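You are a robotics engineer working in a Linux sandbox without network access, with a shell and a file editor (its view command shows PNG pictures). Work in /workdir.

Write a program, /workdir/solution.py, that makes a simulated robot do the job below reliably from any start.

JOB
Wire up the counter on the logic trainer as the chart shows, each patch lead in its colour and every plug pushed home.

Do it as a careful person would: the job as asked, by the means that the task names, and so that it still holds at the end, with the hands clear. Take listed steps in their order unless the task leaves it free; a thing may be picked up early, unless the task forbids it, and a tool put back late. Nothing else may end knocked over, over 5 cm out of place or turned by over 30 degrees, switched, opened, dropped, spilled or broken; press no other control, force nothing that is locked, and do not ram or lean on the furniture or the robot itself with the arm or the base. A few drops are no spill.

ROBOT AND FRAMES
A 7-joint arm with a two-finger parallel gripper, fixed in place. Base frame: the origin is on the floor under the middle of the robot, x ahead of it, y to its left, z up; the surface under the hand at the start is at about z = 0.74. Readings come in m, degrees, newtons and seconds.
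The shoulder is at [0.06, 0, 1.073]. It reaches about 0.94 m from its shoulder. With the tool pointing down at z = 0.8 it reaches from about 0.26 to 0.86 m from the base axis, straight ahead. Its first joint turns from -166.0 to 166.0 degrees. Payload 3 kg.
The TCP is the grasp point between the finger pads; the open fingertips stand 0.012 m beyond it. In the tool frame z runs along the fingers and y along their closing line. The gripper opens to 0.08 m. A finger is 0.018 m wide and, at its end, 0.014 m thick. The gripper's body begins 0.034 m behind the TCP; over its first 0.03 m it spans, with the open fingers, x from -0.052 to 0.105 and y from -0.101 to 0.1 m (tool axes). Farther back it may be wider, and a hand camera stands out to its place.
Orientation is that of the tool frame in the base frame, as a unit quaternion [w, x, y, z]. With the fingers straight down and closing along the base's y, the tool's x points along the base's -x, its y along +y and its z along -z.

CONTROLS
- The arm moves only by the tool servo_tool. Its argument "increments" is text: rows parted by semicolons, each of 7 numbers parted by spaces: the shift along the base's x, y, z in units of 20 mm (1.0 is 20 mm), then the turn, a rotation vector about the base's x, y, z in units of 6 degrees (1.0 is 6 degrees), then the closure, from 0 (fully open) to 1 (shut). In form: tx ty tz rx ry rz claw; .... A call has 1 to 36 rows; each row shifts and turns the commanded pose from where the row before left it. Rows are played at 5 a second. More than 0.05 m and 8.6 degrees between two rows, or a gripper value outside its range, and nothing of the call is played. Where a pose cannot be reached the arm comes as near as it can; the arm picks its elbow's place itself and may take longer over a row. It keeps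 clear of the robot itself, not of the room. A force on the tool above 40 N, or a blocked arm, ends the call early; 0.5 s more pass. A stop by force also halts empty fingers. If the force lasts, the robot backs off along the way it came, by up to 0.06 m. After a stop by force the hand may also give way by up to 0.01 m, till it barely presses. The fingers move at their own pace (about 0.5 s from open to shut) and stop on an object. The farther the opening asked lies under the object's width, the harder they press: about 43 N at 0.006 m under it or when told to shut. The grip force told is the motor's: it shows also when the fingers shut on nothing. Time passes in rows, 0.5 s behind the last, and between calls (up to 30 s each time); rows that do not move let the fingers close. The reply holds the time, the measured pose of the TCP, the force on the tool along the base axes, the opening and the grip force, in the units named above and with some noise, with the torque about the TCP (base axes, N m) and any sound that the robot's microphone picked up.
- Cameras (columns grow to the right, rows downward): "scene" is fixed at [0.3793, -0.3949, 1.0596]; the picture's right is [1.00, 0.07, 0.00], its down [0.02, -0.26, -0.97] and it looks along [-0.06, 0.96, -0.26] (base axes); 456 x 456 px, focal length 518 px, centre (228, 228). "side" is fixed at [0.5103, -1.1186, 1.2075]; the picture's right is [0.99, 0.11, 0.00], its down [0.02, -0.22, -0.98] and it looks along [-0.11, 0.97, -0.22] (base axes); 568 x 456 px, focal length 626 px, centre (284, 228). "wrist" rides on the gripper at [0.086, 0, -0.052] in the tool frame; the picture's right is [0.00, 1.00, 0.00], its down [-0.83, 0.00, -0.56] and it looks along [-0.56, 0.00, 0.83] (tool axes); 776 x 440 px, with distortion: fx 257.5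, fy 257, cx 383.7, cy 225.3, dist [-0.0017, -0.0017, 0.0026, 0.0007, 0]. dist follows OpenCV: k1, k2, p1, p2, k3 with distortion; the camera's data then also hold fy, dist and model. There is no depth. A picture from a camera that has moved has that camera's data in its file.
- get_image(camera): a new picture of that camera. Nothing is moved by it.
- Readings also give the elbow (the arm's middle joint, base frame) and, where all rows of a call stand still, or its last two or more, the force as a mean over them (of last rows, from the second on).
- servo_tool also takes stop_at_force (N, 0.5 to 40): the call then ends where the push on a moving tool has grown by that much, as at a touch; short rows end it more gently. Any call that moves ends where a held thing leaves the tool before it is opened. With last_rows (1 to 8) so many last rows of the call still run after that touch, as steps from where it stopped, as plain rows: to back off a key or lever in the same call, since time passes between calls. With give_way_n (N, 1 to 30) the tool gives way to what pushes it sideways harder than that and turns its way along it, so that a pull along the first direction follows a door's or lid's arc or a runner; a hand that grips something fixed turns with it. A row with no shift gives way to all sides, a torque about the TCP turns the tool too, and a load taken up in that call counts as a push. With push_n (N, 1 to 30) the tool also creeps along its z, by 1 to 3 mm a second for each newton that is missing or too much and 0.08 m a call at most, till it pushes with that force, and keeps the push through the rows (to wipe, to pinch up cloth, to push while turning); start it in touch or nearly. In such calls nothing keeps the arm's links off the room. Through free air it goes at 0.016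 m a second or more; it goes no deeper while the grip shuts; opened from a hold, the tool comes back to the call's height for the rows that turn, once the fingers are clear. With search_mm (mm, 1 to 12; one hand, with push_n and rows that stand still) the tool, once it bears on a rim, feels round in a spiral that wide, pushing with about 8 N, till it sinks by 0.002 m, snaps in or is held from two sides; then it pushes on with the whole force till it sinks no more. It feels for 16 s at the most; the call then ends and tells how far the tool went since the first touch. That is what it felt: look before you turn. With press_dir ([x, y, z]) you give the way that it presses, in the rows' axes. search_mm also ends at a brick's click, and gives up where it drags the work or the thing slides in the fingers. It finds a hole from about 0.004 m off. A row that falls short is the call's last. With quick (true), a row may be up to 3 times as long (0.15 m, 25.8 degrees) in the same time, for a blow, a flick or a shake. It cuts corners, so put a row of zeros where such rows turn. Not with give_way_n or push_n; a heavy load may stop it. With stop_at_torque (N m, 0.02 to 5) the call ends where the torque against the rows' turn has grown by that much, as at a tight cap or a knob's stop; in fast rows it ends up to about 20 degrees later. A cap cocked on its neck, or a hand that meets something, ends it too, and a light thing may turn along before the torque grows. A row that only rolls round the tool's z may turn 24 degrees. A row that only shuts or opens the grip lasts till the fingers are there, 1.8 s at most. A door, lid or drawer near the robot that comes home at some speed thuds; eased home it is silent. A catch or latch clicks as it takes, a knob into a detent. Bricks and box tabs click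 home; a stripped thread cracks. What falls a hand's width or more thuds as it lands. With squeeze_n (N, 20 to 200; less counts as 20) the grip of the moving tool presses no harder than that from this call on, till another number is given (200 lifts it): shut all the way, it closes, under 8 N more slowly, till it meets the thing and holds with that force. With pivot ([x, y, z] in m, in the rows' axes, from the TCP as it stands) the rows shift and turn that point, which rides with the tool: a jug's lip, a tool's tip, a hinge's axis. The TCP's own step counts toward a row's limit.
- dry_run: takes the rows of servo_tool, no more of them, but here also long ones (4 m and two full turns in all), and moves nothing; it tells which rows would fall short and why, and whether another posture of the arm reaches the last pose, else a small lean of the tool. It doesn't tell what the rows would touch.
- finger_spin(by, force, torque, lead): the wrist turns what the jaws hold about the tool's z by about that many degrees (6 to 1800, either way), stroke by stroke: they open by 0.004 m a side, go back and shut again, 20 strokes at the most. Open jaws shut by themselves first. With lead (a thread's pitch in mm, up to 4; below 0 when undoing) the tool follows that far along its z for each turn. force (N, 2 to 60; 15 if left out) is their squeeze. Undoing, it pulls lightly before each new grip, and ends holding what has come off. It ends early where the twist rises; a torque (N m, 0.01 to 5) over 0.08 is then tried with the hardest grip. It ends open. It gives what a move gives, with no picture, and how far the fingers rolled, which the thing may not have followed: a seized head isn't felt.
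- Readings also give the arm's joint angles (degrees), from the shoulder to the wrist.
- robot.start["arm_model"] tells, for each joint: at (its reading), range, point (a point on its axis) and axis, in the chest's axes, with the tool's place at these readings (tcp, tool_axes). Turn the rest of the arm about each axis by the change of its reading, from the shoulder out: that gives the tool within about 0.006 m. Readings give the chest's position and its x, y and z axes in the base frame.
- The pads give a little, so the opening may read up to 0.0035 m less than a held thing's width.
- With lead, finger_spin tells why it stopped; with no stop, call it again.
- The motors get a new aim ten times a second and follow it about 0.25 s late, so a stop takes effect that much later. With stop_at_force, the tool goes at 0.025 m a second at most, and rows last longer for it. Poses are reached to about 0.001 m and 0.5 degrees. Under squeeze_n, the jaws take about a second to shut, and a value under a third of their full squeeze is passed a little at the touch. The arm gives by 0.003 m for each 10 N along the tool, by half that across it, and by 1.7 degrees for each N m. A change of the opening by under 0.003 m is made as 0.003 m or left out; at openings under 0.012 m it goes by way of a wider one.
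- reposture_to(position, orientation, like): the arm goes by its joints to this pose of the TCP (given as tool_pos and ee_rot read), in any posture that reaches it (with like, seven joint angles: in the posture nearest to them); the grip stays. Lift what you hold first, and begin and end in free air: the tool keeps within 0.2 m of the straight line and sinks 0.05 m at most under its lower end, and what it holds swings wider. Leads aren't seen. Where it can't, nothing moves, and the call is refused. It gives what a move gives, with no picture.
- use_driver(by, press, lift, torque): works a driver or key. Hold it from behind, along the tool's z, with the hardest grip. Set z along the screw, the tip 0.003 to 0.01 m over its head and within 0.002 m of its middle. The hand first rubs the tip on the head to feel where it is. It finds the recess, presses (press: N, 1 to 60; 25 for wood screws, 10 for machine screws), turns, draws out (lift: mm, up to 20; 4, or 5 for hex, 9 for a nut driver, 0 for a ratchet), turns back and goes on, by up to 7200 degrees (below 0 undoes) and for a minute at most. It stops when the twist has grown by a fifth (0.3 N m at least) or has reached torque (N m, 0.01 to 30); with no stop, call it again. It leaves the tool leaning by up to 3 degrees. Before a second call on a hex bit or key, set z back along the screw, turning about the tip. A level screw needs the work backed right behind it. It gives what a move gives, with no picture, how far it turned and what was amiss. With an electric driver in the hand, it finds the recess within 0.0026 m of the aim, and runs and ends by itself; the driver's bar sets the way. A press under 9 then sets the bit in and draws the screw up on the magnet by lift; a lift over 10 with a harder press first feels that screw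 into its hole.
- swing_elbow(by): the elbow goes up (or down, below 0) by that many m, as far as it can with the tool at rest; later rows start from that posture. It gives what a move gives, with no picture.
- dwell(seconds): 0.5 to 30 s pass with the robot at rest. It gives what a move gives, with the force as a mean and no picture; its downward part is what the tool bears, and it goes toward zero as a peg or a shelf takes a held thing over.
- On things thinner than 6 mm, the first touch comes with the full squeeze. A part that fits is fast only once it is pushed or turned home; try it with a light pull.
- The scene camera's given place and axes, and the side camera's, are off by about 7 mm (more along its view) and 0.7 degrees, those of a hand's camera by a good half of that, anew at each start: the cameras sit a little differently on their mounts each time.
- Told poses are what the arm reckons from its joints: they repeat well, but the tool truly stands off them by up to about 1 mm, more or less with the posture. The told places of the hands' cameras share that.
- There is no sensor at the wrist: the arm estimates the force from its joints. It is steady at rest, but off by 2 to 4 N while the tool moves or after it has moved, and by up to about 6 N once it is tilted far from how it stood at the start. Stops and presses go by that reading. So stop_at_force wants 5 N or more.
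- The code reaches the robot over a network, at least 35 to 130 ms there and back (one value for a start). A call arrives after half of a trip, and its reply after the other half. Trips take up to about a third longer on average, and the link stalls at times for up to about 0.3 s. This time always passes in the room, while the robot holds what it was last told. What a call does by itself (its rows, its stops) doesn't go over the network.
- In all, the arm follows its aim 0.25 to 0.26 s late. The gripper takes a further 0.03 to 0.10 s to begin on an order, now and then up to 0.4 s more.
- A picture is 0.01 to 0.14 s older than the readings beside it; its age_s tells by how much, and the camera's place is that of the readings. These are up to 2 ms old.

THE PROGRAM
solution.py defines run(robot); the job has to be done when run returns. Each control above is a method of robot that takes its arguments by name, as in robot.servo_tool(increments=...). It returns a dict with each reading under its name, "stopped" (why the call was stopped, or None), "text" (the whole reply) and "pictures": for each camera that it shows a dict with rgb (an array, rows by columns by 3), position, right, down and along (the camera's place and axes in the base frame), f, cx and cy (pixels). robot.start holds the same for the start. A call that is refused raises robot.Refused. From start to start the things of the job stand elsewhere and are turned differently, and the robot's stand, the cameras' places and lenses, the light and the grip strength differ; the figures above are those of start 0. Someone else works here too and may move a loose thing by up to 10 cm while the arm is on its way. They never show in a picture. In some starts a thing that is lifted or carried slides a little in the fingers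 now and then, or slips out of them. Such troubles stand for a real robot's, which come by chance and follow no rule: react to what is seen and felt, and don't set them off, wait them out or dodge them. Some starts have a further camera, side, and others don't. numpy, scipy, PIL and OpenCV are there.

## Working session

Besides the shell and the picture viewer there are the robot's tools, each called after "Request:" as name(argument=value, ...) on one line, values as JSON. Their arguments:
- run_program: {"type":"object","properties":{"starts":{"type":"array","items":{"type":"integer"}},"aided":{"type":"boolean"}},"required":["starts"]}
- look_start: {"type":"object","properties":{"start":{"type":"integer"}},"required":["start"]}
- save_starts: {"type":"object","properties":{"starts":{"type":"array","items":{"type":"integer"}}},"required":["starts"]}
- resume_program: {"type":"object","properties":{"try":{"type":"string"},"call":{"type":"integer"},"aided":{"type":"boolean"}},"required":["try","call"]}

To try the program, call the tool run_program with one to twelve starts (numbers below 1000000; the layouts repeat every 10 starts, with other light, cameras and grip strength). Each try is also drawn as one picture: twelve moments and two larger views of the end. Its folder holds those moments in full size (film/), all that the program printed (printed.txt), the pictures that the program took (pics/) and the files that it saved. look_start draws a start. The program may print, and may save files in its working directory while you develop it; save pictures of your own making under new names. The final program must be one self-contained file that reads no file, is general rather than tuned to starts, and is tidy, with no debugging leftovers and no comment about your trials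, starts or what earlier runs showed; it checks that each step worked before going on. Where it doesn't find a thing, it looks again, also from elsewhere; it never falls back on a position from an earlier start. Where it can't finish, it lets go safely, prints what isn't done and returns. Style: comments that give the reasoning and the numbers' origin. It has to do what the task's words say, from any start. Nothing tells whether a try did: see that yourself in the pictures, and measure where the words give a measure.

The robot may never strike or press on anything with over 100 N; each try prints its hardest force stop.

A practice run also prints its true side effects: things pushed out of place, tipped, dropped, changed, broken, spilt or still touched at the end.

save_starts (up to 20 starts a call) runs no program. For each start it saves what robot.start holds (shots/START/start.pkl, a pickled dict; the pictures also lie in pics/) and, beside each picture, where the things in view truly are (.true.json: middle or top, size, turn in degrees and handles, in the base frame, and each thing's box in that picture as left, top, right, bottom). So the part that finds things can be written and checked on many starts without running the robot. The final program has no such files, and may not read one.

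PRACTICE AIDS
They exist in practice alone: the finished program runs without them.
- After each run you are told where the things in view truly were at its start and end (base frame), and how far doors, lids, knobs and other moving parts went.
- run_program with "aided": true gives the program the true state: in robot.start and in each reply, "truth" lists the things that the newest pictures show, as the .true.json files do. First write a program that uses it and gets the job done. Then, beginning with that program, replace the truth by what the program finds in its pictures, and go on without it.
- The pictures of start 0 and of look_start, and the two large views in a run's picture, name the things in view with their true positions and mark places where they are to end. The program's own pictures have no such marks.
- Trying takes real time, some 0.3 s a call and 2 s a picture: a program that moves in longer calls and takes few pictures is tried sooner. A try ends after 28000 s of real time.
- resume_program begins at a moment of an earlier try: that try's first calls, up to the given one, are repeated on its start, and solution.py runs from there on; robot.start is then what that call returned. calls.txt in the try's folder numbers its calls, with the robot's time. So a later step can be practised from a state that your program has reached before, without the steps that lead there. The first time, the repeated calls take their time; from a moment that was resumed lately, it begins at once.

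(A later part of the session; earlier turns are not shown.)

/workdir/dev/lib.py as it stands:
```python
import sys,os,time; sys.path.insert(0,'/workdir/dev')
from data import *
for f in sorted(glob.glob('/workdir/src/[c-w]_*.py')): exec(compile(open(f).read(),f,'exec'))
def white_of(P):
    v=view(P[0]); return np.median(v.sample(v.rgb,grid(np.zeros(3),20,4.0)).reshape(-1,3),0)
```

```bash
cd /workdir; cat src/e_bench.py src/c_see.py src/x_dbg.py
```

```text
def hand_points(opening):
    """Points on the parts of the hand that come near things, in the tool's frame. The sizes are
    those given for the gripper; the camera is a 36 mm cube on a stalk."""
    def box(xs, ys, zs):
        return np.stack(np.meshgrid(*(np.linspace(a, b, int(abs(b - a) / 8) + 2) for a, b in (xs, ys, zs))), -1).reshape(-1, 3)

    half = opening / 2
    finger = np.vstack([box((-9, 9), (half, half + 14), (-12, 12)), box((-9, 9), (half + 5, half + 20), (-34, -20))])
    rest = np.vstack([box((-25, 25), (-100, 100), (-34, -42)), box((-52, -25), (-15, 15), (-45, -60)),
                      box((25, 70), (-10, 10), (-45, -53)), box((70, 106), (-18, 18), (-39, -75))])
    return np.vstack([finger, finger * [1, -1, 1]]), rest


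def ink(view):
    """How much darker each pixel is than its surroundings: the print on the panel stands out."""
    grey = cv2.cvtColor(view.rgb, cv2.COLOR_RGB2GRAY)
    return np.clip(np.log((cv2.medianBlur(grey, 21) + 6.0) / (grey + 6.0)), 0, 0.5).astype(np.float32)


class Bench:
    """What is known of the trainer and its surroundings, and the looks that keep it up to date."""

    def __init__(self, arm):
        self.arm = arm
        self.mount, pictures = find_trainer(arm)
        self.filled = {}        # socket: colour of the plug that is home in it
        views = [View(picture, arm.frame, self.mount) for picture in pictures]
        self.white = np.median(views[0].sample(views[0].rgb, grid(np.zeros(3), 20, 4.0)).reshape(-1, 3), 0)
        self.edges = {name: self.find_edge(views[0], level(outward), near, span) for name, outward, near, span in
                      (('chart', 90, 105, 120), ('wall', 180, 250, 170), ('front', -90, 110, 300))}
        # The panel's print, taken while no lead covers it, later tells whether the trainer has slid.
        self.spots = grid(np.zeros(3), 136, 1.0)[55:-55]
        seen = np.array([in_sight(view, self.spots) for view in views])
        self.print = (seen * [view.sample(ink(view), self.spots) for view in views]).sum(0) / np.maximum(seen.sum(0), 1)

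    def find_edge(self, view, outward, near, span):
        """The line where the green mat ends in one direction, as a point and a normal in the base frame."""
        across = np.cross(UP, outward)
        offsets, depths = np.arange(-span, span, 4.0), np.arange(near, near + 400.0)
        points = TABLE * UP + np.multiply.outer(depths, outward)[:, None] + np.multiply.outer(offsets, across)
        green = shades(view.rgb, self.white)[..., :2] @ np.float32(unit(np.array(TINTS['green'])))
        # The mat is green by 0.21. A stretch of 25 mm without it is more than a lead lying there.
        mat = view.sample(green, points) > 0.1
        beyond = np.lib.stride_tricks.sliding_window_view(mat, 25, axis=0).sum(-1) == 0
        slope, depth, _, _ = theilslopes(depths[beyond.argmax(0)], offsets, method='joint')
        frame = self.arm.frame
        return frame.to_base(depth * outward), frame.axes @ unit(outward - slope * across)

    def inside(self, edge, points):
        """How far points lie on the mat's side of an edge."""
        point, normal = self.edges[edge]
        return (point - self.arm.frame.to_base(points)) @ normal

    def keep_off(self, points, **margins):
        """Points moved until they are inside the named edges by these margins."""
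        for edge, margin in margins.items():
            lack = np.maximum(margin - self.inside(edge, points), 0)
            points = points - np.multiply.outer(lack, self.edges[edge][1] @ self.arm.frame.axes)
        return points

    def clearance(self, points):
        """Least distance of points from the case, the room's wall, the chart, the button and the plugs in place."""
        x, y, z = points.T
        beyond = np.abs(points - TABLE * UP) - np.r_[HALF, -TABLE]
        # The chart leans back by 20 degrees; 8 mm allow for the error of an edge.
        gaps = [np.linalg.norm(np.maximum(beyond, 0), axis=1) + np.minimum(beyond.max(1), 0),
                self.inside('wall', points) - 8,
                np.maximum((self.inside('chart', points) - 8) * 0.94 + (z - TABLE) * 0.34, np.abs(x) - 330)]
        for foot, height in [(BUTTON, 6)] + [(SOCKETS[name], TOP + 4) for name in self.filled]:
            gaps.append(np.hypot(np.hypot(x - foot[0], y - foot[1]), np.maximum(z - height, 0)) - BARREL)
        return np.min(gaps)

    def room(self, place, axes, opening):
        """The hand's least clearance as it comes down to a pose; the fingers may go 2 mm nearer."""
        fingers, rest = (place + points @ axes.T for points in hand_points(opening))
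        if rest[:, 2].min() < TABLE + 3:
            return 0.0
        return min(min(self.clearance(fingers + up * UP) + 2, self.clearance(rest + up * UP)) for up in (0, 15, 35))

    def match(self, picture, frame):
        """Fits the print to a picture, starting from a frame: (fit, the better frame, how far off it was)."""
        view = View(picture, frame, self.mount)
        seen = in_sight(view, self.spots)
        if seen.mean() < np.linalg.norm(view.place) / 1300:     # from afar, a strip of the print fits anywhere
            return None, frame, 0.0
        dark = ink(view)
        printed = seen & (self.print > 0.08)
        some = np.linspace(0, printed.sum() - 1, 1200).astype(int)
        spots, weights = self.spots[printed][some], self.print[printed][some]
        middle = spots.mean(0)

        def score(x, spread):
            angle, arms = np.radians(x[:, 2])[:, None, None], spots - middle
            moved = middle + arms * np.cos(angle) + np.cross(UP, arms) * np.sin(angle) + x[:, None] * [1, 1, 0]
            return view.sample(cv2.GaussianBlur(dark, (0, 0), (spread - 1) ** 2 + 0.5), moved) @ weights / (weights @ weights)

        x, fit = search(score, [0, 0, 0], [2.5, 2.5, 1.0], 9, 120)
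        yaw = x[2] if abs(x[2]) > 0.6 else 0.0      # less is within the error of one view
        origin = middle + x * [1, 1, 0] - turn(UP * yaw) @ middle
        return fit, Frame(frame.to_base(origin), frame.yaw + yaw), np.hypot(*x[:2]) + 3 * abs(yaw)

    def search_widely(self, picture):
        """A rough frame for a trainer that has moved by up to 130 mm and 45 degrees."""
        frame = self.arm.frame
        view = View(picture, frame, self.mount)
        points = grid(np.zeros(3), 145, 2.0)
        plan = view.sample(cv2.GaussianBlur(ink(view), (0, 0), 1.5), points)
        plan = (plan - cv2.blur(plan, (9, 9))) * in_sight(view, points)
        pattern = np.pad(cv2.blur(np.float32(self.print), (3, 3))[::2, ::2], ((40, 39), (12, 12)))
        best = (0.0, frame)
        for yaw in np.arange(-45, 45.1, 1.5):
            turned = cv2.warpAffine(pattern, cv2.getRotationMatrix2D((80, 80.5), -yaw, 1), (161, 161))
            _, score, _, (column, row) = cv2.minMaxLoc(cv2.matchTemplate(np.float32(plan), turned, cv2.TM_CCORR))
            if score > best[0]:
                best = (score, Frame(frame.to_base(2.0 * np.array([column - 65, row - 65, 0])), frame.yaw + yaw))
        return best[1]

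    def look(self, tolerance=3.0):
        """Takes a picture, and moves the frame along if the trainer is off by more than tolerance mm."""
        picture = self.arm.picture()
        fit, frame, off = self.match(picture, self.arm.frame)
        if fit is not None and fit < 0.5:       # a true match fits by 0.55 to 1.1, a false one by under 0.35
            (fit, frame, _), off = self.match(picture, self.search_widely(picture)), np.inf
        if fit is not None and fit > 0.5 and off > tolerance:
            log('## trainer slid' if off > 3 else '   track', self.arm.frame.from_base(frame.origin), frame.yaw - self.arm.frame.yaw, fit)  #D
            self.arm.frame = frame
        elif fit is not None and fit <= 0.5: log('## lost', fit)  #D
        return picture

    def view(self, picture):
        return View(picture, self.arm.frame, self.mount)


# Log colour ratios (red / green, blue / green) of the leads against the panel's white.
TINTS = {'red': (1.0, -0.1), 'yellow': (0.22, -0.95), 'green': (-0.53, -0.44), 'blue': (-0.43, 0.59)}
NEUTRAL = np.array([0.03, -0.02])


def ramp(value, low, high):
    return np.clip((value - low) / (high - low), 0, 1)


def shades(rgb, white):
    """For each pixel its two log colour ratios and its log brightness, against the panel's white."""
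    smooth = (cv2.GaussianBlur(rgb.astype(np.float32), (0, 0), 0.7) + 6) / np.float32(white + 6)
    return np.log(np.dstack([smooth[..., ::2] / smooth[..., 1:2], smooth.mean(2)]))


def likeness(rgb, white, colour):
    """For each pixel, from 0 to 1, how much it looks like a lead of that colour."""
    shade = shades(rgb, white)
    tint, light = shade[..., :2], shade[..., 2]
    if colour in TINTS:
        hue = unit(np.array(TINTS[colour]))
        along, across = tint @ hue, np.abs(tint @ [hue[1], -hue[0]])
        # The mat has the green lead's hue at 0.21, and blur spreads a bright colour over its ground;
        # this ramp puts the outline where a barrel has its true width.
        like = ramp(along, 0.37, 0.83 * (hue @ TINTS[colour])) * ramp(across / np.maximum(along, 0.1), 0.6, 0.35)
    else:
        like = ramp(np.linalg.norm(cv2.GaussianBlur(tint, (0, 0), 0.7) - NEUTRAL, axis=2), 0.19, 0.07)
        if colour == 'white':       # judged against its surroundings, as the hand's shadow halves the light
            around = np.log((cv2.medianBlur(rgb, 75) + 6.0).mean(2) / (white + 6).mean())
            like *= ramp(light - around, 0.03, 0.45)
        else:
            like *= ramp(light, -0.15, -0.7)
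    return like.astype(np.float32)

import time, pickle
_log=open('log.txt','w',buffering=1)
def log(*a): _log.write(' '.join(str(np.round(x,1).tolist() if isinstance(x,np.ndarray) else (round(float(x),2) if isinstance(x,(float,np.floating)) else x)) for x in a)+'\n')
_SKIP=('text','truth','pictures','time_s','tool_pos','ee_rot','ft_force','torque','width','grasp_force','joint angles','elbow','chest position','chest axes',"joints allow a turn about the tool's z of",'mean force','stops so far')
class Spy:
    def __init__(s,r): s.r=r; s.start=r.start; s.Refused=r.Refused; s.arm=None; s.tag=('',''); s.truth=[]; s.n=0; s.pics=[]; s.t0=time.time()
    def __getattr__(s,name):
        f=getattr(s.r,name)
        def call(**kw):
            s.n+=1; o=f(**kw); s.truth=o.get('truth',s.truth)
            if name=='get_image' and s.arm:
                p=o['pictures'][kw['camera']]
                s.pics.append(dict(n=s.n,tag=s.tag,cam=kw['camera'],position=list(p['position']),truth=[t for t in o.get('truth',[]) if 'plug' in t['name']],frame=(s.arm.frame.origin,s.arm.frame.yaw),place=s.arm.place,axes=s.arm.axes,width=s.arm.width))
                pickle.dump(s.pics,open('pics.pkl','wb'))
            if 'tool_pos' in o and s.arm:
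                old=s.arm.reading,s.arm.pose,s.arm.heard; s.arm.note(o); sd,tl=side_and_tilt(s.arm.axes)
                log(' ',s.n,name[:4],o['time_s'],s.arm.place,round(sd),round(np.linalg.norm(tl)),'F',s.arm.force,'w',s.arm.width,'q',np.round(o['joint angles']).astype(int).tolist(),f'{time.time()-s.t0:.0f}s',{k:v for k,v in kw.items() if k not in('increments','position','orientation','like')} or '',{k:str(v)[:150] for k,v in o.items() if k not in _SKIP and v} or '')
                s.arm.reading,s.arm.pose,s.arm.heard=old
            return o
        return call
def true_plugs(arm,col):
    out=[]
    for t in arm.robot.truth:
        if t['name']==col+' patch plug':
            y,ti=np.radians(t['yaw']),np.radians(t.get('tilt',0))
            out.append((arm.frame.from_base(np.array(t['centre'])*1000),np.array([np.sin(y)*np.sin(ti),-np.cos(y)*np.sin(ti),-np.cos(ti)])@arm.frame.axes))
    return out
def inhand(a,col,tag=''):
    ps=true_plugs(a,col)
    if not ps: log('##',tag,'not seen'); return
    c,d=min(ps,key=lambda q:np.linalg.norm(q[0]-a.place))
    cl=a.axes.T@(c-a.place); dl=a.axes.T@d
    log('##',tag,'c',cl,'tilt',round(np.degrees(np.arccos(np.clip(dl[2],-1,1)))),'|',[(np.round(c).astype(int).tolist(),round(azimuth(d)),round(np.degrees(np.arcsin(-d[2])))) for c,d in ps])
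    return cl,dl
def scene_(a,col,tag):
    a.robot.tag=(col,tag); a.robot.get_image(camera='scene'); inhand(a,col,tag)
```

```bash
cd /workdir; n=$(grep -n '## ===== blue Q8 1' runs/021_start58/log.txt | cut -d: -f1); sed -n "$n,+125p" runs/021_start58/log.txt | cut -c1-230 | sed -e 's/ q \[[^]]*\]//' 
```

```text
## ===== blue Q8 1
  155 repo 319.1 [-140.2, -159.7, 165.3] -90 0 F [0.1, -1.6, -1.7] w 17.9 984s  
  157 serv 320.4 [-29.9, -130.6, 165.1] -90 0 F [-0.2, -1.3, 0.1] w 17.9 986s  
  159 serv 321.7 [-85.2, -194.4, 149.2] -90 0 F [1.3, -0.0, -0.4] w 17.9 989s  
   plugs blue [(0.97, [-102, -185, -25], -130, 9), (0.44, [-25, -100, 1], 56, -1)]
  161 repo 326.3 [-60.9, -207.0, 110.6] -131 0 F [-0.8, 0.2, -0.8] w 17.9 999s  
  163 serv 327.7 [-86.6, -167.5, 58.3] -130 0 F [-0.2, 0.3, -0.8] w 23.9 1002s  
   plugs blue [(1.0, [-102, -184, -26], -132, 12)]
## grasp [-95.5, -177.5, -17.1] 0.85 -132.0 0.0 24 -10 crowd 0
## table not seen
  165 serv 330.8 [-95.2, -176.1, -3.5] -132 0 F [0.1, -0.1, -0.6] w 23.9 1008s  
  166 serv 332.0 [-95.5, -177.8, -16.7] -132 0 F [-0.2, -0.9, -0.5] w 23.9 1009s {'stop_at_force': 8} 
  167 serv 333.4 [-95.6, -178.2, -17.2] -132 0 F [-0.0, 0.4, -1.4] w 11.0 1013s {'squeeze_n': 20} 
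  168 serv 334.9 [-95.2, -178.1, 69.4] -131 0 F [-0.1, -0.0, -2.1] w 11.0 1021s  
  169 serv 341.1 [98.4, -131.2, 69.4] 90 0 F [-0.2, -0.1, -2.1] w 11.0 1052s  
   track [0.3, -0.2, 0.0] 0.0 0.74
   seen 0.91 prior 77.65 beta 69.65 c [7.8, 0.0, 8.8] lane [100.0, -85.0, 0.0]
## before not seen
  171 serv 343.1 [99.2, -119.2, 5.0] 91 9 F [1.7, -1.2, -1.3] w 11.0 1062s  
  172 serv 347.3 [100.5, -86.9, 27.9] 90 0 F [0.4, -1.6, -1.1] w 11.4 1083s  
  173 serv 348.6 [100.4, -86.8, 27.8] 90 1 F [0.3, -4.4, -0.2] w 11.0 1090s {'squeeze_n': 200} 
  174 serv 350.1 [99.9, -95.6, 15.8] 90 0 F [-0.3, -0.6, -0.7] w 11.0 1098s  
  175 serv 354.1 [100.6, -90.4, 15.7] 90 0 F [-0.7, -1.0, -1.2] w 11.0 1117s {'stop_at_force': 8} {'stopped': "stopped in row 17: the force on the tool changed by as much as was asked; the command
  176 serv 355.9 [100.6, -110.5, 76.2] 90 1 F [0.5, 0.7, -2.8] w 11.0 1126s  
   track [-0.5, 0.1, 0.0] 0.0 0.76
   flat True [-0.4, 0.1, 13.9] side 90
## upright not seen
   swing -0.54
  178 serv 364.0 [65.8, -82.7, 207.9] -120 0 F [1.1, 0.0, -1.6] w 11.0 1164s  
  179 serv 367.6 [-14.9, -55.4, 51.9] -120 0 F [-0.6, 0.0, -0.9] w 11.0 1181s  
   track [0.7, -0.1, 0.0] 0.0 0.87
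## hover not seen
  181 serv 369.1 [-18.0, -61.3, 54.9] -120 0 F [0.4, 0.7, -1.6] w 11.0 1188s  
  182 serv 372.6 [-18.2, -61.6, 37.6] -120 0 F [-0.4, -1.6, 0.7] w 11.0 1205s {'stop_at_force': 7} {'stopped': "stopped in row 15: the force on the tool changed by as much as was asked; the command
  183 serv 373.8 [-18.2, -61.6, 45.4] -120 0 F [0.5, -0.5, -1.0] w 11.0 1210s  
   track [-0.2, 0.2, 0.0] 0.0 0.89
   touch [0.3, -0.0, 13.1] side -120 ring [-0.3, 0.2, 0.0]
  185 serv 375.4 [-13.8, -54.9, 48.5] -120 0 F [0.7, -1.5, -1.9] w 11.0 1218s  
  186 serv 378.3 [-13.4, -53.6, 34.3] -120 0 F [1.2, -0.6, 1.1] w 11.0 1234s {'stop_at_force': 7} {'stopped': "stopped in row 12: the force on the tool changed by as much as was asked; the commande
   felt (0, 0) depth 3.3 hand [-1.3, -0.2, 3.3]
  187 serv 380.3 [-13.6, -53.9, 30.4] -120 0 F [1.8, -1.5, 11.9] w 11.0 1243s {'push_n': 12, 'give_way_n': 2, 'press_dir': [0, 0, -1]} 
   pushed 12 0  depth 7.2 F [0.4, -2.3, -11.9]
  188 serv 382.2 [-13.8, -54.2, 29.5] -120 0 F [0.6, -1.4, 22.1] w 11.0 1251s {'push_n': 24, 'give_way_n': 3, 'press_dir': [0, 0, -1]} 
   pushed 24 0  depth 8.1 F [0.8, -1.1, -22.1]
  189 serv 384.2 [-14.0, -54.4, 26.1] -120 1 F [-0.1, -3.0, 27.5] w 11.0 1261s {'push_n': 29, 'give_way_n': 3, 'press_dir': [0, 0, -1]} 
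   pushed 29 0  depth 11.5 F [2.5, -1.2, -27.5]
  190 serv 385.3 [-14.5, -54.7, 22.7] -120 0 F [0.7, -6.9, 29.6] w 11.4 1268s  
  191 serv 386.3 [-14.2, -54.9, 22.9] -120 0 F [-4.3, 1.9, 2.5] w 11.0 1274s  
  192 serv 387.2 [-14.1, -55.9, 22.9] -121 1 F [-0.6, 7.5, 2.4] w 11.0 1280s  
  193 serv 389.2 [-14.9, -55.4, 22.5] -120 0 F [3.1, -2.1, 29.2] w 11.0 1292s {'push_n': 29, 'give_way_n': 3, 'press_dir': [0, 0, -1]} 
   pushed 29 3.5  depth 15.1 F [0.4, -3.8, -29.2]
  194 serv 390.3 [-14.9, -55.3, 22.5] -120 0 F [4.3, -5.5, 38.4] w 11.0 1298s  
  195 serv 391.3 [-14.9, -55.5, 22.7] -120 0 F [-1.6, 5.1, 6.0] w 11.0 1305s  
  196 serv 392.6 [-14.7, -55.0, 22.7] -120 1 F [-6.8, -7.2, 8.8] w 11.0 1312s  
  197 serv 394.6 [-14.8, -55.3, 22.5] -120 0 F [1.2, -3.7, 28.7] w 11.0 1322s {'push_n': 29, 'give_way_n': 3, 'press_dir': [0, 0, -1]} 
   pushed 29 -7  depth 15.1 F [2.8, -3.0, -28.7]
  198 serv 395.7 [-15.0, -55.4, 22.4] -120 0 F [1.8, -5.9, 37.9] w 11.0 1329s  
## in  not seen
  200 serv 396.9 [-14.8, -55.6, 22.9] -120 0 F [-4.4, 4.7, 6.1] w 11.0 1336s  
  201 serv 397.7 [-14.8, -55.5, 23.0] -120 1 F [-3.3, 5.5, 1.6] w 11.0 1341s  
   sprang 0.68 [-3.3, 5.5, 1.6]
  202 serv 399.1 [-10.8, -59.0, 45.4] -120 2 F [1.6, 0.4, -15.1] w 11.0 1353s  
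  203 serv 400.4 [-13.0, -58.5, 120.4] -120 2 F [-1.6, -0.1, -17.4] w 11.4 1363s  
## TROUBLE blue Q8 it does not go home
  204 serv 406.1 [-130.3, -179.7, 115.7] -142 0 F [0.5, 0.4, -16.5] w 11.0 1407s  
  205 serv 408.8 [-133.2, -180.7, 55.6] -143 30 F [-0.1, -2.6, 2.8] w 10.6 1426s  {'stopped': 'stopped in row 10: the force on the tool passed its limit at 45 N (the readings are from after the stop
  206 serv 410.2 [-134.5, -181.1, 50.8] -143 30 F [-0.4, -2.8, 1.9] w 10.6 1435s {'stop_at_force': 6} {'stopped': "stopped in row 4: the force on the tool changed by as much as was asked; the comman
  207 serv 411.1 [-132.4, -180.0, 49.7] -143 30 F [0.4, 0.1, 0.5] w 25.5 1440s  
  208 serv 415.9 [-132.3, -180.4, 150.9] -143 30 F [-0.1, -0.1, -1.6] w 25.5 1463s {'stop_at_force': 9} 
## put not seen
## ===== blue Q8 2
  210 repo 418.4 [-185.3, -195.0, 165.5] -90 0 F [-0.0, -0.6, -0.7] w 25.5 1470s  
## lost 0.35
  212 serv 420.2 [-75.4, -164.8, 164.4] -90 0 F [-0.1, -0.3, 0.1] w 25.5 1473s  
## lost 0.28
  214 serv 421.8 [-131.0, -230.3, 150.5] -90 0 F [-0.5, -0.9, -0.8] w 25.5 1475s  
   plugs blue [(0.52, [-134, -192, 24], -85, 57), (0.31, [-137, -188, 16], -66, -17)]
  216 repo 424.8 [-89.1, -182.2, 111.2] -85 0 F [-0.6, -0.0, -0.5] w 25.5 1481s  
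  218 serv 425.8 [-136.6, -172.4, 114.3] -85 0 F [-0.1, -0.1, -1.1] w 25.5 1483s  
   plugs blue [(0.57, [-135, -190, 19], -87, 58), (0.36, [-126, -228, 1], 15, 78), (0.31, [-156, -150, -26], -67, 12)]
## grasp [-135.1, -185.4, 34.5] 1.66 -87.0 0.0 24 -10 crowd 0
## table not seen
  220 serv 429.1 [-134.5, -184.9, 47.4] -87 0 F [0.1, -1.2, -0.1] w 25.5 1490s  
  221 serv 430.3 [-135.1, -185.7, 35.4] -87 0 F [0.1, 0.4, -0.9] w 25.5 1495s {'stop_at_force': 8} 
  222 serv 431.6 [-134.3, -186.0, 34.4] -87 0 F [1.5, -1.4, 1.0] w 11.4 1503s {'squeeze_n': 20} 
  223 serv 433.0 [-136.0, -185.0, 104.9] -84 0 F [-0.7, -0.2, -1.6] w 11.4 1512s  
  224 serv 438.0 [99.8, -133.0, 68.8] 90 0 F [-0.9, -1.0, -1.9] w 11.0 1533s  
## lost 0.18
   seen 0.85 prior 31.84 beta 39.84 c [7.3, 0.0, 16.8] lane [100.0, -85.0, 0.0]
## before not seen
  226 serv 439.9 [99.1, -113.9, 22.8] 90 0 F [-0.2, -0.9, -0.4] w 11.0 1542s  
  227 serv 444.2 [100.7, -88.5, 31.7] 90 0 F [-1.2, -0.5, -1.0] w 11.0 1559s  
  228 serv 445.4 [100.0, -88.0, 32.0] 90 1 F [-1.1, -1.8, -1.2] w 11.0 1563s {'squeeze_n': 200} 
  229 serv 446.8 [100.6, -95.5, 15.6] 90 0 F [-1.4, -1.3, -1.8] w 11.0 1568s  
  230 serv 454.4 [101.6, -78.5, 15.3] 90 0 F [-1.7, -2.2, -0.4] w 11.0 1593s {'stop_at_force': 8} 
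  231 serv 456.1 [101.8, -98.4, 75.8] 90 0 F [-0.9, -0.8, -0.6] w 11.0 1601s  
## lost 0.28
   flat False [-7.0, 1.8, 29.9] side 90
## upright not seen
## TROUBLE blue Q8 the plug did not meet the wall
  233 serv 464.3 [101.2, -98.6, 192.9] -143 0 F [-3.7, -1.2, -2.8] w 11.0 1659s  
  234 serv 469.1 [-130.5, -180.0, 114.8] -142 0 F [0.3, -0.9, -0.8] w 11.0 1692s  
  235 serv 471.6 [-130.8, -180.8, 34.4] -143 30 F [2.1, -0.2, -0.7] w 11.0 1706s  
  236 serv 473.3 [-130.4, -178.9, 22.8] -143 29 F [1.1, 1.3, 1.8] w 11.0 1717s {'stop_at_force': 6} {'stopped': "stopped in row 6: the force on the tool changed by as much as was asked; the commande
  237 serv 474.2 [-130.0, -179.9, 23.3] -143 30 F [-0.1, 1.7, 3.1] w 25.8 1723s  
  238 serv 480.0 [-130.0, -180.3, 149.2] -143 30 F [0.9, -0.6, -1.2] w 25.8 1735s {'stop_at_force': 9} 
## put not seen
## ===== blue Q8 3
  240 repo 482.3 [-185.3, -195.0, 164.9] -90 0 F [0.4, -1.0, -1.5] w 25.8 1738s  
## lost 0.36
  242 serv 483.9 [-75.3, -165.0, 165.3] -90 0 F [-0.4, -0.0, -0.4] w 25.8 1741s  
## lost 0.37
  244 serv 485.5 [-131.2, -230.3, 149.7] -90 0 F [0.4, 0.2, -1.2] w 25.8 1743s  
   plugs blue [(0.64, [-129, -179, -10], 156, 72), (0.39, [-129, -171, -22], -118, -20), (0.35, [-86, -175, 9], 94, 75)]
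  246 repo 494.7 [-108.0, -138.6, 110.8] 156 0 F [0.1, -0.4, -0.7] w 25.8 1756s  
## lost 0.23
  248 serv 496.1 [-113.1, -186.1, 81.7] 156 0 F [-0.1, 0.9, -0.8] w 22.8 1758s  
## lost 0.33
   plugs blue [(0.8, [-130, -181, -11], -167, 73), (0.46, [-126, -187, -22], 147, -11), (0.42, [-81, -182, 11], -13, 77)]
## grasp [-127.6, -180.8, 5.7] 2.41 -167.0 0.0 24 -10 crowd 0
## table not seen
  250 serv 506.2 [-125.6, -179.2, 49.0] -128 1 F [0.6, 0.1, -0.1] w 22.8 1773s  
  251 serv 508.1 [-128.1, -178.7, 17.6] -168 0 F [0.3, 0.2, 0.4] w 22.8 1775s  
  252 serv 509.1 [-128.1, -178.4, 16.9] -168 0 F [-0.4, -1.1, -0.3] w 22.8 1780s {'stop_at_force': 8} {'stopped': "stopped in row 2: the force on the tool changed by as much as was asked; the com
## TROUBLE blue something lies under the fingers
  253 serv 509.8 [-128.1, -178.4, 16.9] -168 0 F [-0.4, -1.1, -0.6] w 22.8 1782s  
```

```bash
cd /workdir; cat dev/pn.py dev/sc.py dev/full.py; python3 dev/pn.py 021_start58 170 215; sed -n 1,40p src/d_fit.py
```

```text
import sys,pickle
# pn.py run from to : picture numbers and tags
P=pickle.load(open(f'/workdir/runs/{sys.argv[1]}/pics.pkl','rb'))
print(' '.join(f"{p['n']}{'s' if p['cam']=='scene' else ''}:{p['tag'][1]}" for p in P if int(sys.argv[2])<=p['n']<=int(sys.argv[3])))
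import sys; sys.path.insert(0,'/workdir/dev')
from lib import *
# sc.py cols run:n,n  : scene pictures cropped round the trainer (wrist pictures scaled)
cols=int(sys.argv[1]); tiles=[]; W,H=520,400
for a in sys.argv[2:]:
    run,ns=a.split(':'); P={p['n']:p for p in dataset('/workdir/runs/'+run)}
    for n in map(int,ns.split(',')):
        p=P[n]; v=view(p); im=v.rgb[:,:,::-1].copy()
        if p['cam']=='scene':
            c=v.project(np.array([-40,-40,50.])); im=cv2.getRectSubPix(im,(W//2,H//2),(float(c[0]),float(c[1]))); im=cv2.resize(im,(W,H),interpolation=cv2.INTER_CUBIC)
        else: im=im[:H,384-W//2:384+W//2].copy()
        cv2.putText(im,f"{run[-2:]} {n} {p['tag']} {np.round(p['place']).astype(int).tolist()}",(3,14),0,.45,(0,255,255),1); tiles.append(im)
while len(tiles)%cols: tiles.append(tiles[0]*0)
cv2.imwrite('/workdir/view/out.png',np.vstack([np.hstack(tiles[i:i+cols]) for i in range(0,len(tiles),cols)]))
import sys; sys.path.insert(0,'/workdir/dev')
from lib import *
cols,sc=int(sys.argv[1]),float(sys.argv[2]); tiles=[]
for a in sys.argv[3:]:
    run,ns=a.split(':'); P={p['n']:p for p in dataset('/workdir/runs/'+run)}
    for n in map(int,ns.split(',')):
        p=P[n]; v=view(p); im=np.clip(v.rgb[:,:,::-1]*1.4,0,255).astype(np.uint8)
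        im=cv2.resize(im,None,fx=sc,fy=sc,interpolation=cv2.INTER_AREA if sc<1 else cv2.INTER_CUBIC)
        cv2.putText(im,f"{run[-2:]} {n} {p['tag']} {np.round(p['place']).astype(int).tolist()} {side_and_tilt(p['axes'])[0]:.0f}",(3,14),0,.45,(0,255,255),1); tiles.append(im)
h=max(i.shape[0] for i in tiles); w=max(i.shape[1] for i in tiles)
tiles=[cv2.copyMakeBorder(i,0,h-i.shape[0],0,w-i.shape[1],0) for i in tiles]
while len(tiles)%cols: tiles.append(np.zeros((h,w,3),np.uint8))
cv2.imwrite('/workdir/view/out.png',np.vstack([np.hstack(tiles[i:i+cols]) for i in range(0,len(tiles),cols)]))
170:before 177:upright 180:hover 184:touch 199:in 209s:put 211:find 213:find 215:find


# A plug along its axis, from its middle, measured in close pictures: the pin (radius 1.8) ends at
# 24.5, the barrel spans -14..10, and a cone tapers from there to the cord (radius 1.7) at -24.
TIP, FRONT, BACK, TAIL, BARREL = 24.5, 10.0, -14.0, -24.0, 5.8
TOP = FRONT - TAIL      # the height at which the cord leaves a plug that is home
# Marks on its outline: place along the axis, distance from it, and the face that bounds it there
# (0 the side, 1 and -1 the barrel's ends, 2 the tip).
BODY = np.array([(s, side * r, face) for side in (1, -1) for s, r, face in
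                 [(s, BARREL, 0) for s in np.linspace(-12.5, 8.5, 7)]
                 + [(-17, 3.7, 0), (-20, 3.1, 0), (-23, 2.6, 0), (-27, 1.7, 0), (-31, 1.7, 0)]
                 + [(FRONT, r, 1) for r in (2.8, 3.5, 4.2, 4.9)] + [(BACK, r, -1) for r in (4.6, 5.1)]])
PIN = np.array([(s, r, 0) for s in (18.5, 20.5, 22.5) for r in (-1.7, 1.7)] + [(TIP, r, 2) for r in (-0.5, 0, 0.5)])
NOSE = np.array([(s, side * r, face) for side in (1, -1) for s, r, face in
                 [(s, BARREL, 0) for s in (-2, 1, 4, 7)] + [(FRONT, r, 1) for r in np.arange(2, 5.1, 0.5)]])
CORD, STEP = 265.0, 5.0     # the cord between its plugs, and the steps in which it is traced
FINGER_ROW = 300        # the fingers cover the wrist picture from about row 310 down


def ground(points, margin=0.0):
    """The height of the panel or of the table under these points."""
    return np.where((np.abs(points[..., :2]) < HALF + margin).all(-1), 0, TABLE)


def in_sight(view, points):
    """Whether points are in the picture, above the fingers and not behind the trainer's case."""
    pixels = view.project(points)
    inside = ((pixels > 5) & (pixels < [view.rgb.shape[1] - 5, FINGER_ROW])).all(-1)
    ray = view.place - points
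    at_panel = points + ray * (np.maximum(-points[..., 2:], 0) / ray[..., 2:])
    return inside & ~((points[..., 2] < 0) & (np.abs(at_panel[..., :2]) < HALF).all(-1))


def outline(view, marks, middles, axes, spread):
    """For each pose of a plug: places a little inside and outside of these marks on its outline as
    the camera sees it, and whether the barrel leaves them in sight."""
    middles, axes = middles[:, None], axes[:, None]
    s, r, face = marks.T[:, :, None]
    ray = middles + s * axes - view.place
    across = unit(np.cross(axes, ray))
```

```bash
cd /workdir; python3 dev/full.py 2 1.0 021_start58:180,184,199,209; grep -n "snap" runs/021_start58/log.txt | head -5 | cut -c1-200
```

```text
68:  64 serv 145.0 [64.5, -50.1, 31.0] 45 1 F [2.0, -4.5, 23.8] w 11.0 q [62, 25, 1, 130, -2, 26, -113] 451s {'push_n': 24, 'give_way_n': 3, 'press_dir': [0, 0, -1]} {'heard': 'snap'}
69:   pushed 24 0 snap depth 14.5 F [-1.9, 4.9, -23.7]
70:## in snap c [-6.2, -0.7, 19.5] tilt 2 | [([60, -54, 12], 36, 88), ([-82, -148, -24], 178, 18)]
119:  104 serv 224.8 [-15.8, -23.3, 28.3] -120 1 F [2.4, -2.6, 22.6] w 11.0 q [40, 36, 29, 118, -31, 33, 78] 677s {'push_n': 24, 'give_way_n': 3, 'press_dir': [0, 0, -1]} {'heard': 'snap'}
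120:   pushed 24 0 snap depth 14.3 F [1.0, -3.0, -22.6]
```

View /workdir/view/out.png

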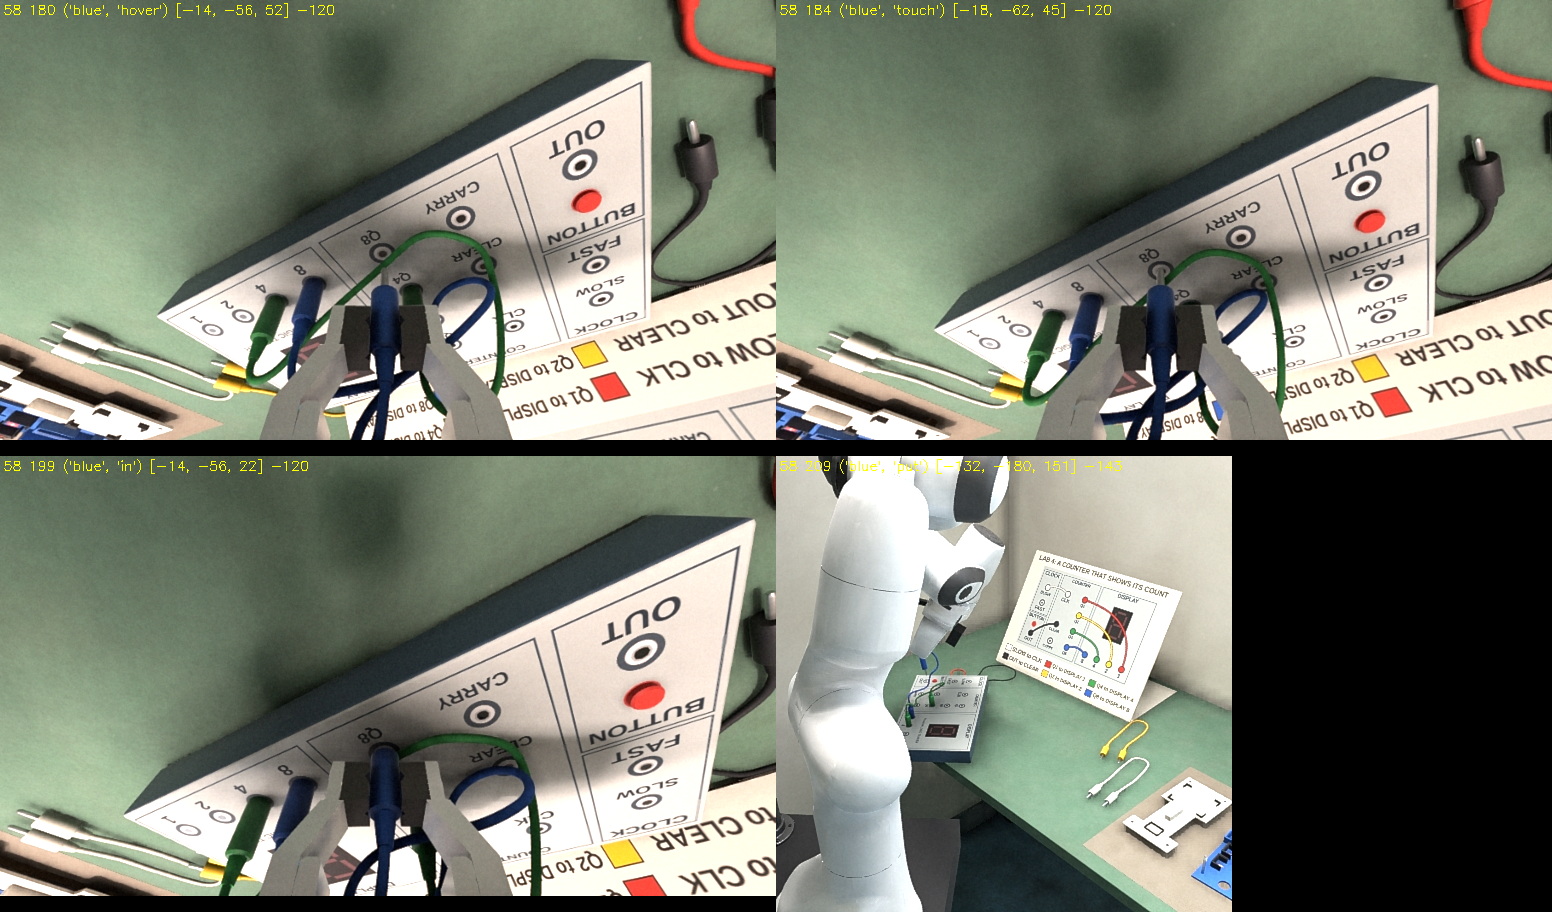

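```bash
cd /workdir; for s in 57 61 62; do echo "=== $s"; grep -E '^## (=====|TROUBLE|END|EMPTY|trainer|pinch|lost|swing|hooked|caught|unplug|pulled|in |up )|sprang' runs/021_start$s/log.txt | cut -c1-150 | head -60; done
```

```text
=== 57
## ===== green 4 0
## in snap c [-3.2, 0.1, 13.7] tilt 1 | [([60, -56, 12], 33, 88), ([-103, -170, -24], -167, 17)]
   sprang 0.09 [1.1, 7.7, -0.4]
## up c [0.5, -4.0, 139.0] tilt 1 | [([60, -56, 12], 33, 89), ([-104, -171, -24], -167, 18)]
## ===== green Q4 1
## swing 0.0
## in snap c [-1.6, 0.1, 14.4] tilt 2 | [([60, -56, 12], 0, 90), ([-15, -22, 13], -84, 88)]
   sprang 0.65 [-0.8, 8.4, 0.3]
## up c [-4.5, 6.3, 135.4] tilt 2 | [([60, -56, 12], 0, 90), ([-15, -22, 14], -86, 88)]
## ===== blue 8 0
## in snap not seen
   sprang 0.15 [-2.6, 4.1, 0.5]
## up not seen
## ===== blue Q8 1
## TROUBLE blue no loose plug is found
## TROUBLE blue no loose plug is found
## unplug pull 8 45 [31.1, -55.3, 27.8]
## pulled [0.2, 0.3, 16.8] [-0.2, 0.2, -0.8] pop
## ===== blue 8 2
## swing -1.96
## in snap not seen
   sprang 0.17 [-0.7, 3.9, 0.8]
## up not seen
## ===== blue Q8 3
## in snap not seen
   sprang -0.31 [-1.3, 7.1, -0.3]
## up not seen
## ===== black aside 0
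## ===== red Q1 0
## in snap c [-2.4, -0.5, 16.5] tilt 1 | [([-217, -52, -24], -141, 18), ([-15, 45, 12], 34, 89)]
   sprang 0.32 [-1.1, 4.2, 0.8]
## up c [-0.1, -0.5, 137.3] tilt 0 | [([-217, -52, -24], -140, 18), ([-14, 45, 12], 0, 90)]
## ===== red 1 1
## in snap c [-3.1, 1.3, 14.2] tilt 1 | [([118, -56, 12], 0, 90), ([-14, 44, 12], 0, 90)]
   sprang 0.03 [0.6, 5.3, 0.4]
## up c [-4.3, -1.4, 136.4] tilt 0 | [([118, -56, 12], 0, 90), ([-14, 44, 12], 0, 90)]
## ===== yellow Q2 0
## swing -12.59
## in snap c [-4.1, 0.4, 11.2] tilt 13 | [([-15, 12, 12], 0, 90), ([-225, -26, -24], 172, 18)]
   sprang 0.17 [-0.6, 5.8, 0.9]
## up c [-33.7, -3.3, 132.8] tilt 13 | [([-15, 12, 12], 0, 90), ([-225, -26, -24], 172, 18)]
## ===== yellow 2 1
## in snap c [-2.8, 0.9, 15.4] tilt 1 | [([-14, 12, 12], 0, 90), ([89, -55, 12], -34, 89)]
   sprang -0.02 [-1.0, 3.3, 1.1]
## up c [-3.6, -1.0, 138.4] tilt 1 | [([-14, 12, 12], 0, 90), ([89, -55, 12], -34, 89)]
## ===== white CLK 0
## swing -8.74
## in snap c [-4.0, 0.7, 14.1] tilt 9 | [([-215, -30, -24], -125, 18), ([-59, 45, 12], 0, 90)]
   sprang 0.02 [-2.2, 4.1, 2.2]
## up c [-23.6, -2.4, 134.5] tilt 9 | [([-215, -30, -24], -125, 18), ([-59, 45, 12], 0, 90)]
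## ===== white SLOW 1
## in snap c [-5.2, 0.6, 20.5] tilt 2 | [([-113, 45, 12], -148, 89), ([-59, 44, 12], 0, 90)]
   sprang 0.14 [-1.7, 5.5, 2.7]
## up c [-7.5, 2.0, 137.8] tilt 0 | [([-113, 44, 12], 0, 90), ([-59, 44, 12], 0, 90)]
## ===== black CLEAR 0
## in snap c [-5.0, 1.4, 20.2] tilt 2 | [([-59, -19, 12], -42, 89), ([-258, -56, -27], 166, 2)]
   sprang 0.07 [-3.2, 4.3, 0.3]
## up c [-3.5, 0.8, 137.9] tilt 2 | [([-59, -20, 12], -41, 89), ([-258, -56, -27], 167, 2)]
## ===== black OUT 1
## in snap c [-3.7, 0.2, 17.0] tilt 2 | [([-59, -21, 12], 0, 90), ([-113, -56, 12], -75, 89)]
=== 61
## ===== green 4 0
## in snap c [-4.5, 0.2, 20.7] tilt 2 | [([-80, -182, -25], -118, 18), ([61, -55, 11], 48, 89)]
   sprang 0.01 [-3.2, 4.9, -0.2]
## up c [-2.7, -3.1, 137.8] tilt 1 | [([-80, -182, -25], -117, 18), ([61, -55, 11], 48, 89)]
## ===== green Q4 1
## swing 4.36
## in snap c [-1.9, -0.2, 18.0] tilt 6 | [([-14, -21, 13], -152, 88), ([61, -56, 11], 0, 90)]
   sprang 0.5 [-1.4, 4.4, 0.4]
## up c [5.9, 2.0, 137.9] tilt 5 | [([-14, -22, 13], -151, 89), ([61, -56, 11], 0, 90)]
## ===== blue 8 0
## in snap c [-1.1, 0.8, 21.0] tilt 0 | [([32, -56, 11], 0, 90)]
   sprang 0.18 [0.4, 2.6, 1.5]
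## up c [0.3, 0.2, 138.9] tilt 1 | [([32, -56, 12], 54, 89)]
## ===== blue Q8 1
## in snap not seen
   sprang 0.85 [-3.1, 6.7, 2.9]
## up not seen
## ===== black aside 0
## ===== red Q1 0
## trainer slid [-6.1, -21.4, 0.0] 9.37 0.75
## in snap c [-4.8, 0.7, 20.4] tilt 1 | [([-15, 45, 11], -8, 89), ([-232, 25, -25], 168, 18)]
   sprang -0.09 [-2.0, 4.2, 3.7]
## up c [-4.8, -2.1, 138.8] tilt 1 | [([-14, 44, 11], -8, 89), ([-232, 25, -25], 167, 18)]
## ===== red 1 1
## in snap c [-4.5, 0.7, 18.5] tilt 1 | [([-14, 44, 11], 0, 90), ([118, -56, 11], -12, 89)]
   sprang 0.36 [-1.3, 6.9, 0.9]
## up c [-5.0, -1.3, 137.6] tilt 0 | [([-14, 44, 11], 0, 90), ([119, -56, 11], 0, 90)]
## ===== yellow Q2 0
## swing -7.79
## in snap c [-5.0, 0.8, 18.9] tilt 8 | [([-188, -45, -25], -134, 18), ([-14, 12, 11], 0, 90)]
   sprang 0.02 [-4.0, 7.7, 1.6]
## up c [-23.2, -4.5, 134.0] tilt 7 | [([-188, -46, -25], -133, 18), ([-14, 12, 11], -11, 89)]
## ===== yellow 2 1
## in snap c [-3.3, 0.3, 18.4] tilt 2 | [([90, -55, 11], -78, 89), ([-14, 13, 11], 0, 90)]
   sprang 0.02 [-0.8, 4.7, 0.6]
## up c [-5.8, -2.0, 136.9] tilt 0 | [([90, -55, 11], 0, 90), ([-14, 13, 11], 0, 90)]
## ===== white CLK 0
## in snap c [-2.5, 0.7, 20.4] tilt 2 | [([-180, -9, -25], -111, 18), ([-59, 45, 11], -14, 89)]
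   sprang -0.06 [-0.1, -2.1, 0.6]
## up c [-1.2, 1.3, 140.4] tilt 2 | [([-180, -9, -25], -111, 18), ([-59, 45, 11], -14, 89)]
## ===== white SLOW 1
## swing -1.73
## in snap c [-2.7, 0.1, 18.3] tilt 2 | [([-112, 44, 11], -148, 89), ([-58, 44, 11], 0, 90)]
   sprang -0.23 [-4.8, 7.1, 3.4]
## up c [-4.9, 3.5, 137.6] tilt 0 | [([-112, 44, 11], 0, 90), ([-58, 44, 11], 0, 90)]
## ===== black CLEAR 0
## swing -3.25
## in snap c [-2.5, 0.5, 20.4] tilt 0 | [([-223, -10, -25], -155, 18), ([-58, -19, 11], 0, 90)]
   sprang 0.38 [-1.5, 2.5, 1.0]
## up c [-4.0, 0.7, 139.8] tilt 0 | [([-223, -10, -25], -155, 18), ([-58, -19, 11], 0, 90)]
## ===== black OUT 1
## in snap c [-4.9, -0.2, 18.0] tilt 1 | [([-112, -54, 11], -99, 89), ([-58, -19, 11], 0, 90)]
   sprang -0.16 [-1.5, 3.3, 0.1]
## up c [-6.1, 2.6, 139.5] tilt 1 | [([-112, -55, 11], -98, 89), ([-58, -19, 11], 0, 90)]
## END 12
=== 62
## ===== green 4 0
## swing 0.0
## in snap c [-5.3, -0.5, 19.8] tilt 0 | [([-66, -181, -26], -111, 18), ([61, -55, 10], 0, 90)]
   sprang 0.23 [0.9, 4.7, -0.7]
## up c [-3.4, -1.0, 140.9] tilt 0 | [([-66, -181, -26], -110, 18), ([61, -55, 10], 0, 90)]
## ===== green Q4 1
## swing 0.0
## in snap c [-5.3, -0.3, 18.6] tilt 2 | [([-14, -20, 10], -131, 88), ([61, -55, 10], 0, 90)]
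   sprang 0.77 [0.9, 2.4, 0.2]
## up c [-6.9, 1.6, 138.5] tilt 1 | [([-14, -20, 11], -131, 89), ([61, -55, 10], 0, 90)]
## ===== blue 8 0
## in snap c [-186.7, 1.0, 58.7] tilt 72 | [([-96, -186, -26], -109, 18)]
   sprang 0.15 [1.0, 4.1, 1.0]
## up not seen
## ===== blue Q8 1
## swing -4.45
## in snap not seen
   sprang 0.81 [-1.3, 8.0, -0.7]
## up not seen
## ===== black aside 0
## ===== red Q1 0
## trainer slid [-7.8, -16.4, 0.0] 6.96 0.78
## in snap c [-5.1, -1.4, 20.5] tilt 2 | [([-213, -34, -26], -140, 18), ([-15, 46, 10], 11, 89)]
   sprang 0.18 [-0.1, 6.1, 2.3]
## up c [-4.5, -2.1, 140.3] tilt 1 | [([-213, -34, -26], -139, 18), ([-15, 44, 10], 10, 89)]
## ===== red 1 1
## in snap c [-3.5, -0.6, 16.3] tilt 2 | [([118, -54, 10], -78, 89), ([-14, 45, 10], 0, 90)]
   sprang -0.32 [0.0, 6.1, 0.9]
## up c [-4.0, -2.7, 140.4] tilt 0 | [([119, -55, 10], 0, 90), ([-14, 45, 10], 0, 90)]
## ===== yellow Q2 0
## in snap c [-5.0, -0.8, 20.6] tilt 1 | [([-178, -10, -26], -69, 18), ([-15, 13, 10], -8, 89)]
   sprang 0.09 [-0.6, 6.3, 1.0]
## up c [-5.8, -2.1, 141.0] tilt 0 | [([-178, -10, -26], -43, 18), ([-14, 12, 10], 0, 90)]
## ===== yellow 2 1
## swing -14.23
## in  c [12.2, 0.3, 16.9] tilt 91 | [([97, -62, 7], 96, 10), ([-14, 12, 10], 0, 90)]
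   sprang 1.65 [0.4, 2.6, 1.0]
## TROUBLE yellow 2 it does not go home
## ===== yellow 2 2
## TROUBLE yellow the fingers missed the barrel
## TROUBLE yellow the plug lies too near to something
## unplug pull Q2 0 [-14.7, 13.1, 28.8]
## pulled [0.4, -0.2, 17.1] [2.0, 0.2, 0.1] pop
## ===== yellow Q2 3
## in snap c [-6.1, -0.2, 20.5] tilt 2 | [([-14, 12, 10], -57, 89), ([-150, 22, -29], -74, 0)]
   sprang -0.05 [-0.9, 6.0, 1.5]
## up c [-6.9, -2.7, 139.9] tilt 0 | [([-14, 12, 10], 0, 90), ([-150, 22, -29], -74, 0)]
## ===== yellow 2 4
## TROUBLE yellow the plug lies too near to something
## TROUBLE yellow the plug lies too near to something
## unplug pull Q2 0 [-15.2, 13.1, 28.8]
## pulled [-0.1, 0.6, 17.3] [1.4, -0.2, -0.9] pop
## ===== yellow Q2 5
## swing 0.0
## in snap c [-9.8, -0.2, 17.2] tilt 1 | [([-171, 23, -29], -74, 0), ([-15, 12, 10], 0, 90)]
   sprang -0.07 [0.3, 5.5, 1.7]
## up c [-8.7, -1.4, 139.0] tilt 1 | [([-168, 24, -29], -74, 0), ([-15, 12, 10], 0, 90)]
## ===== yellow 2 6
## TROUBLE yellow something lies under the fingers
## TROUBLE yellow the plug lies too near to something
```

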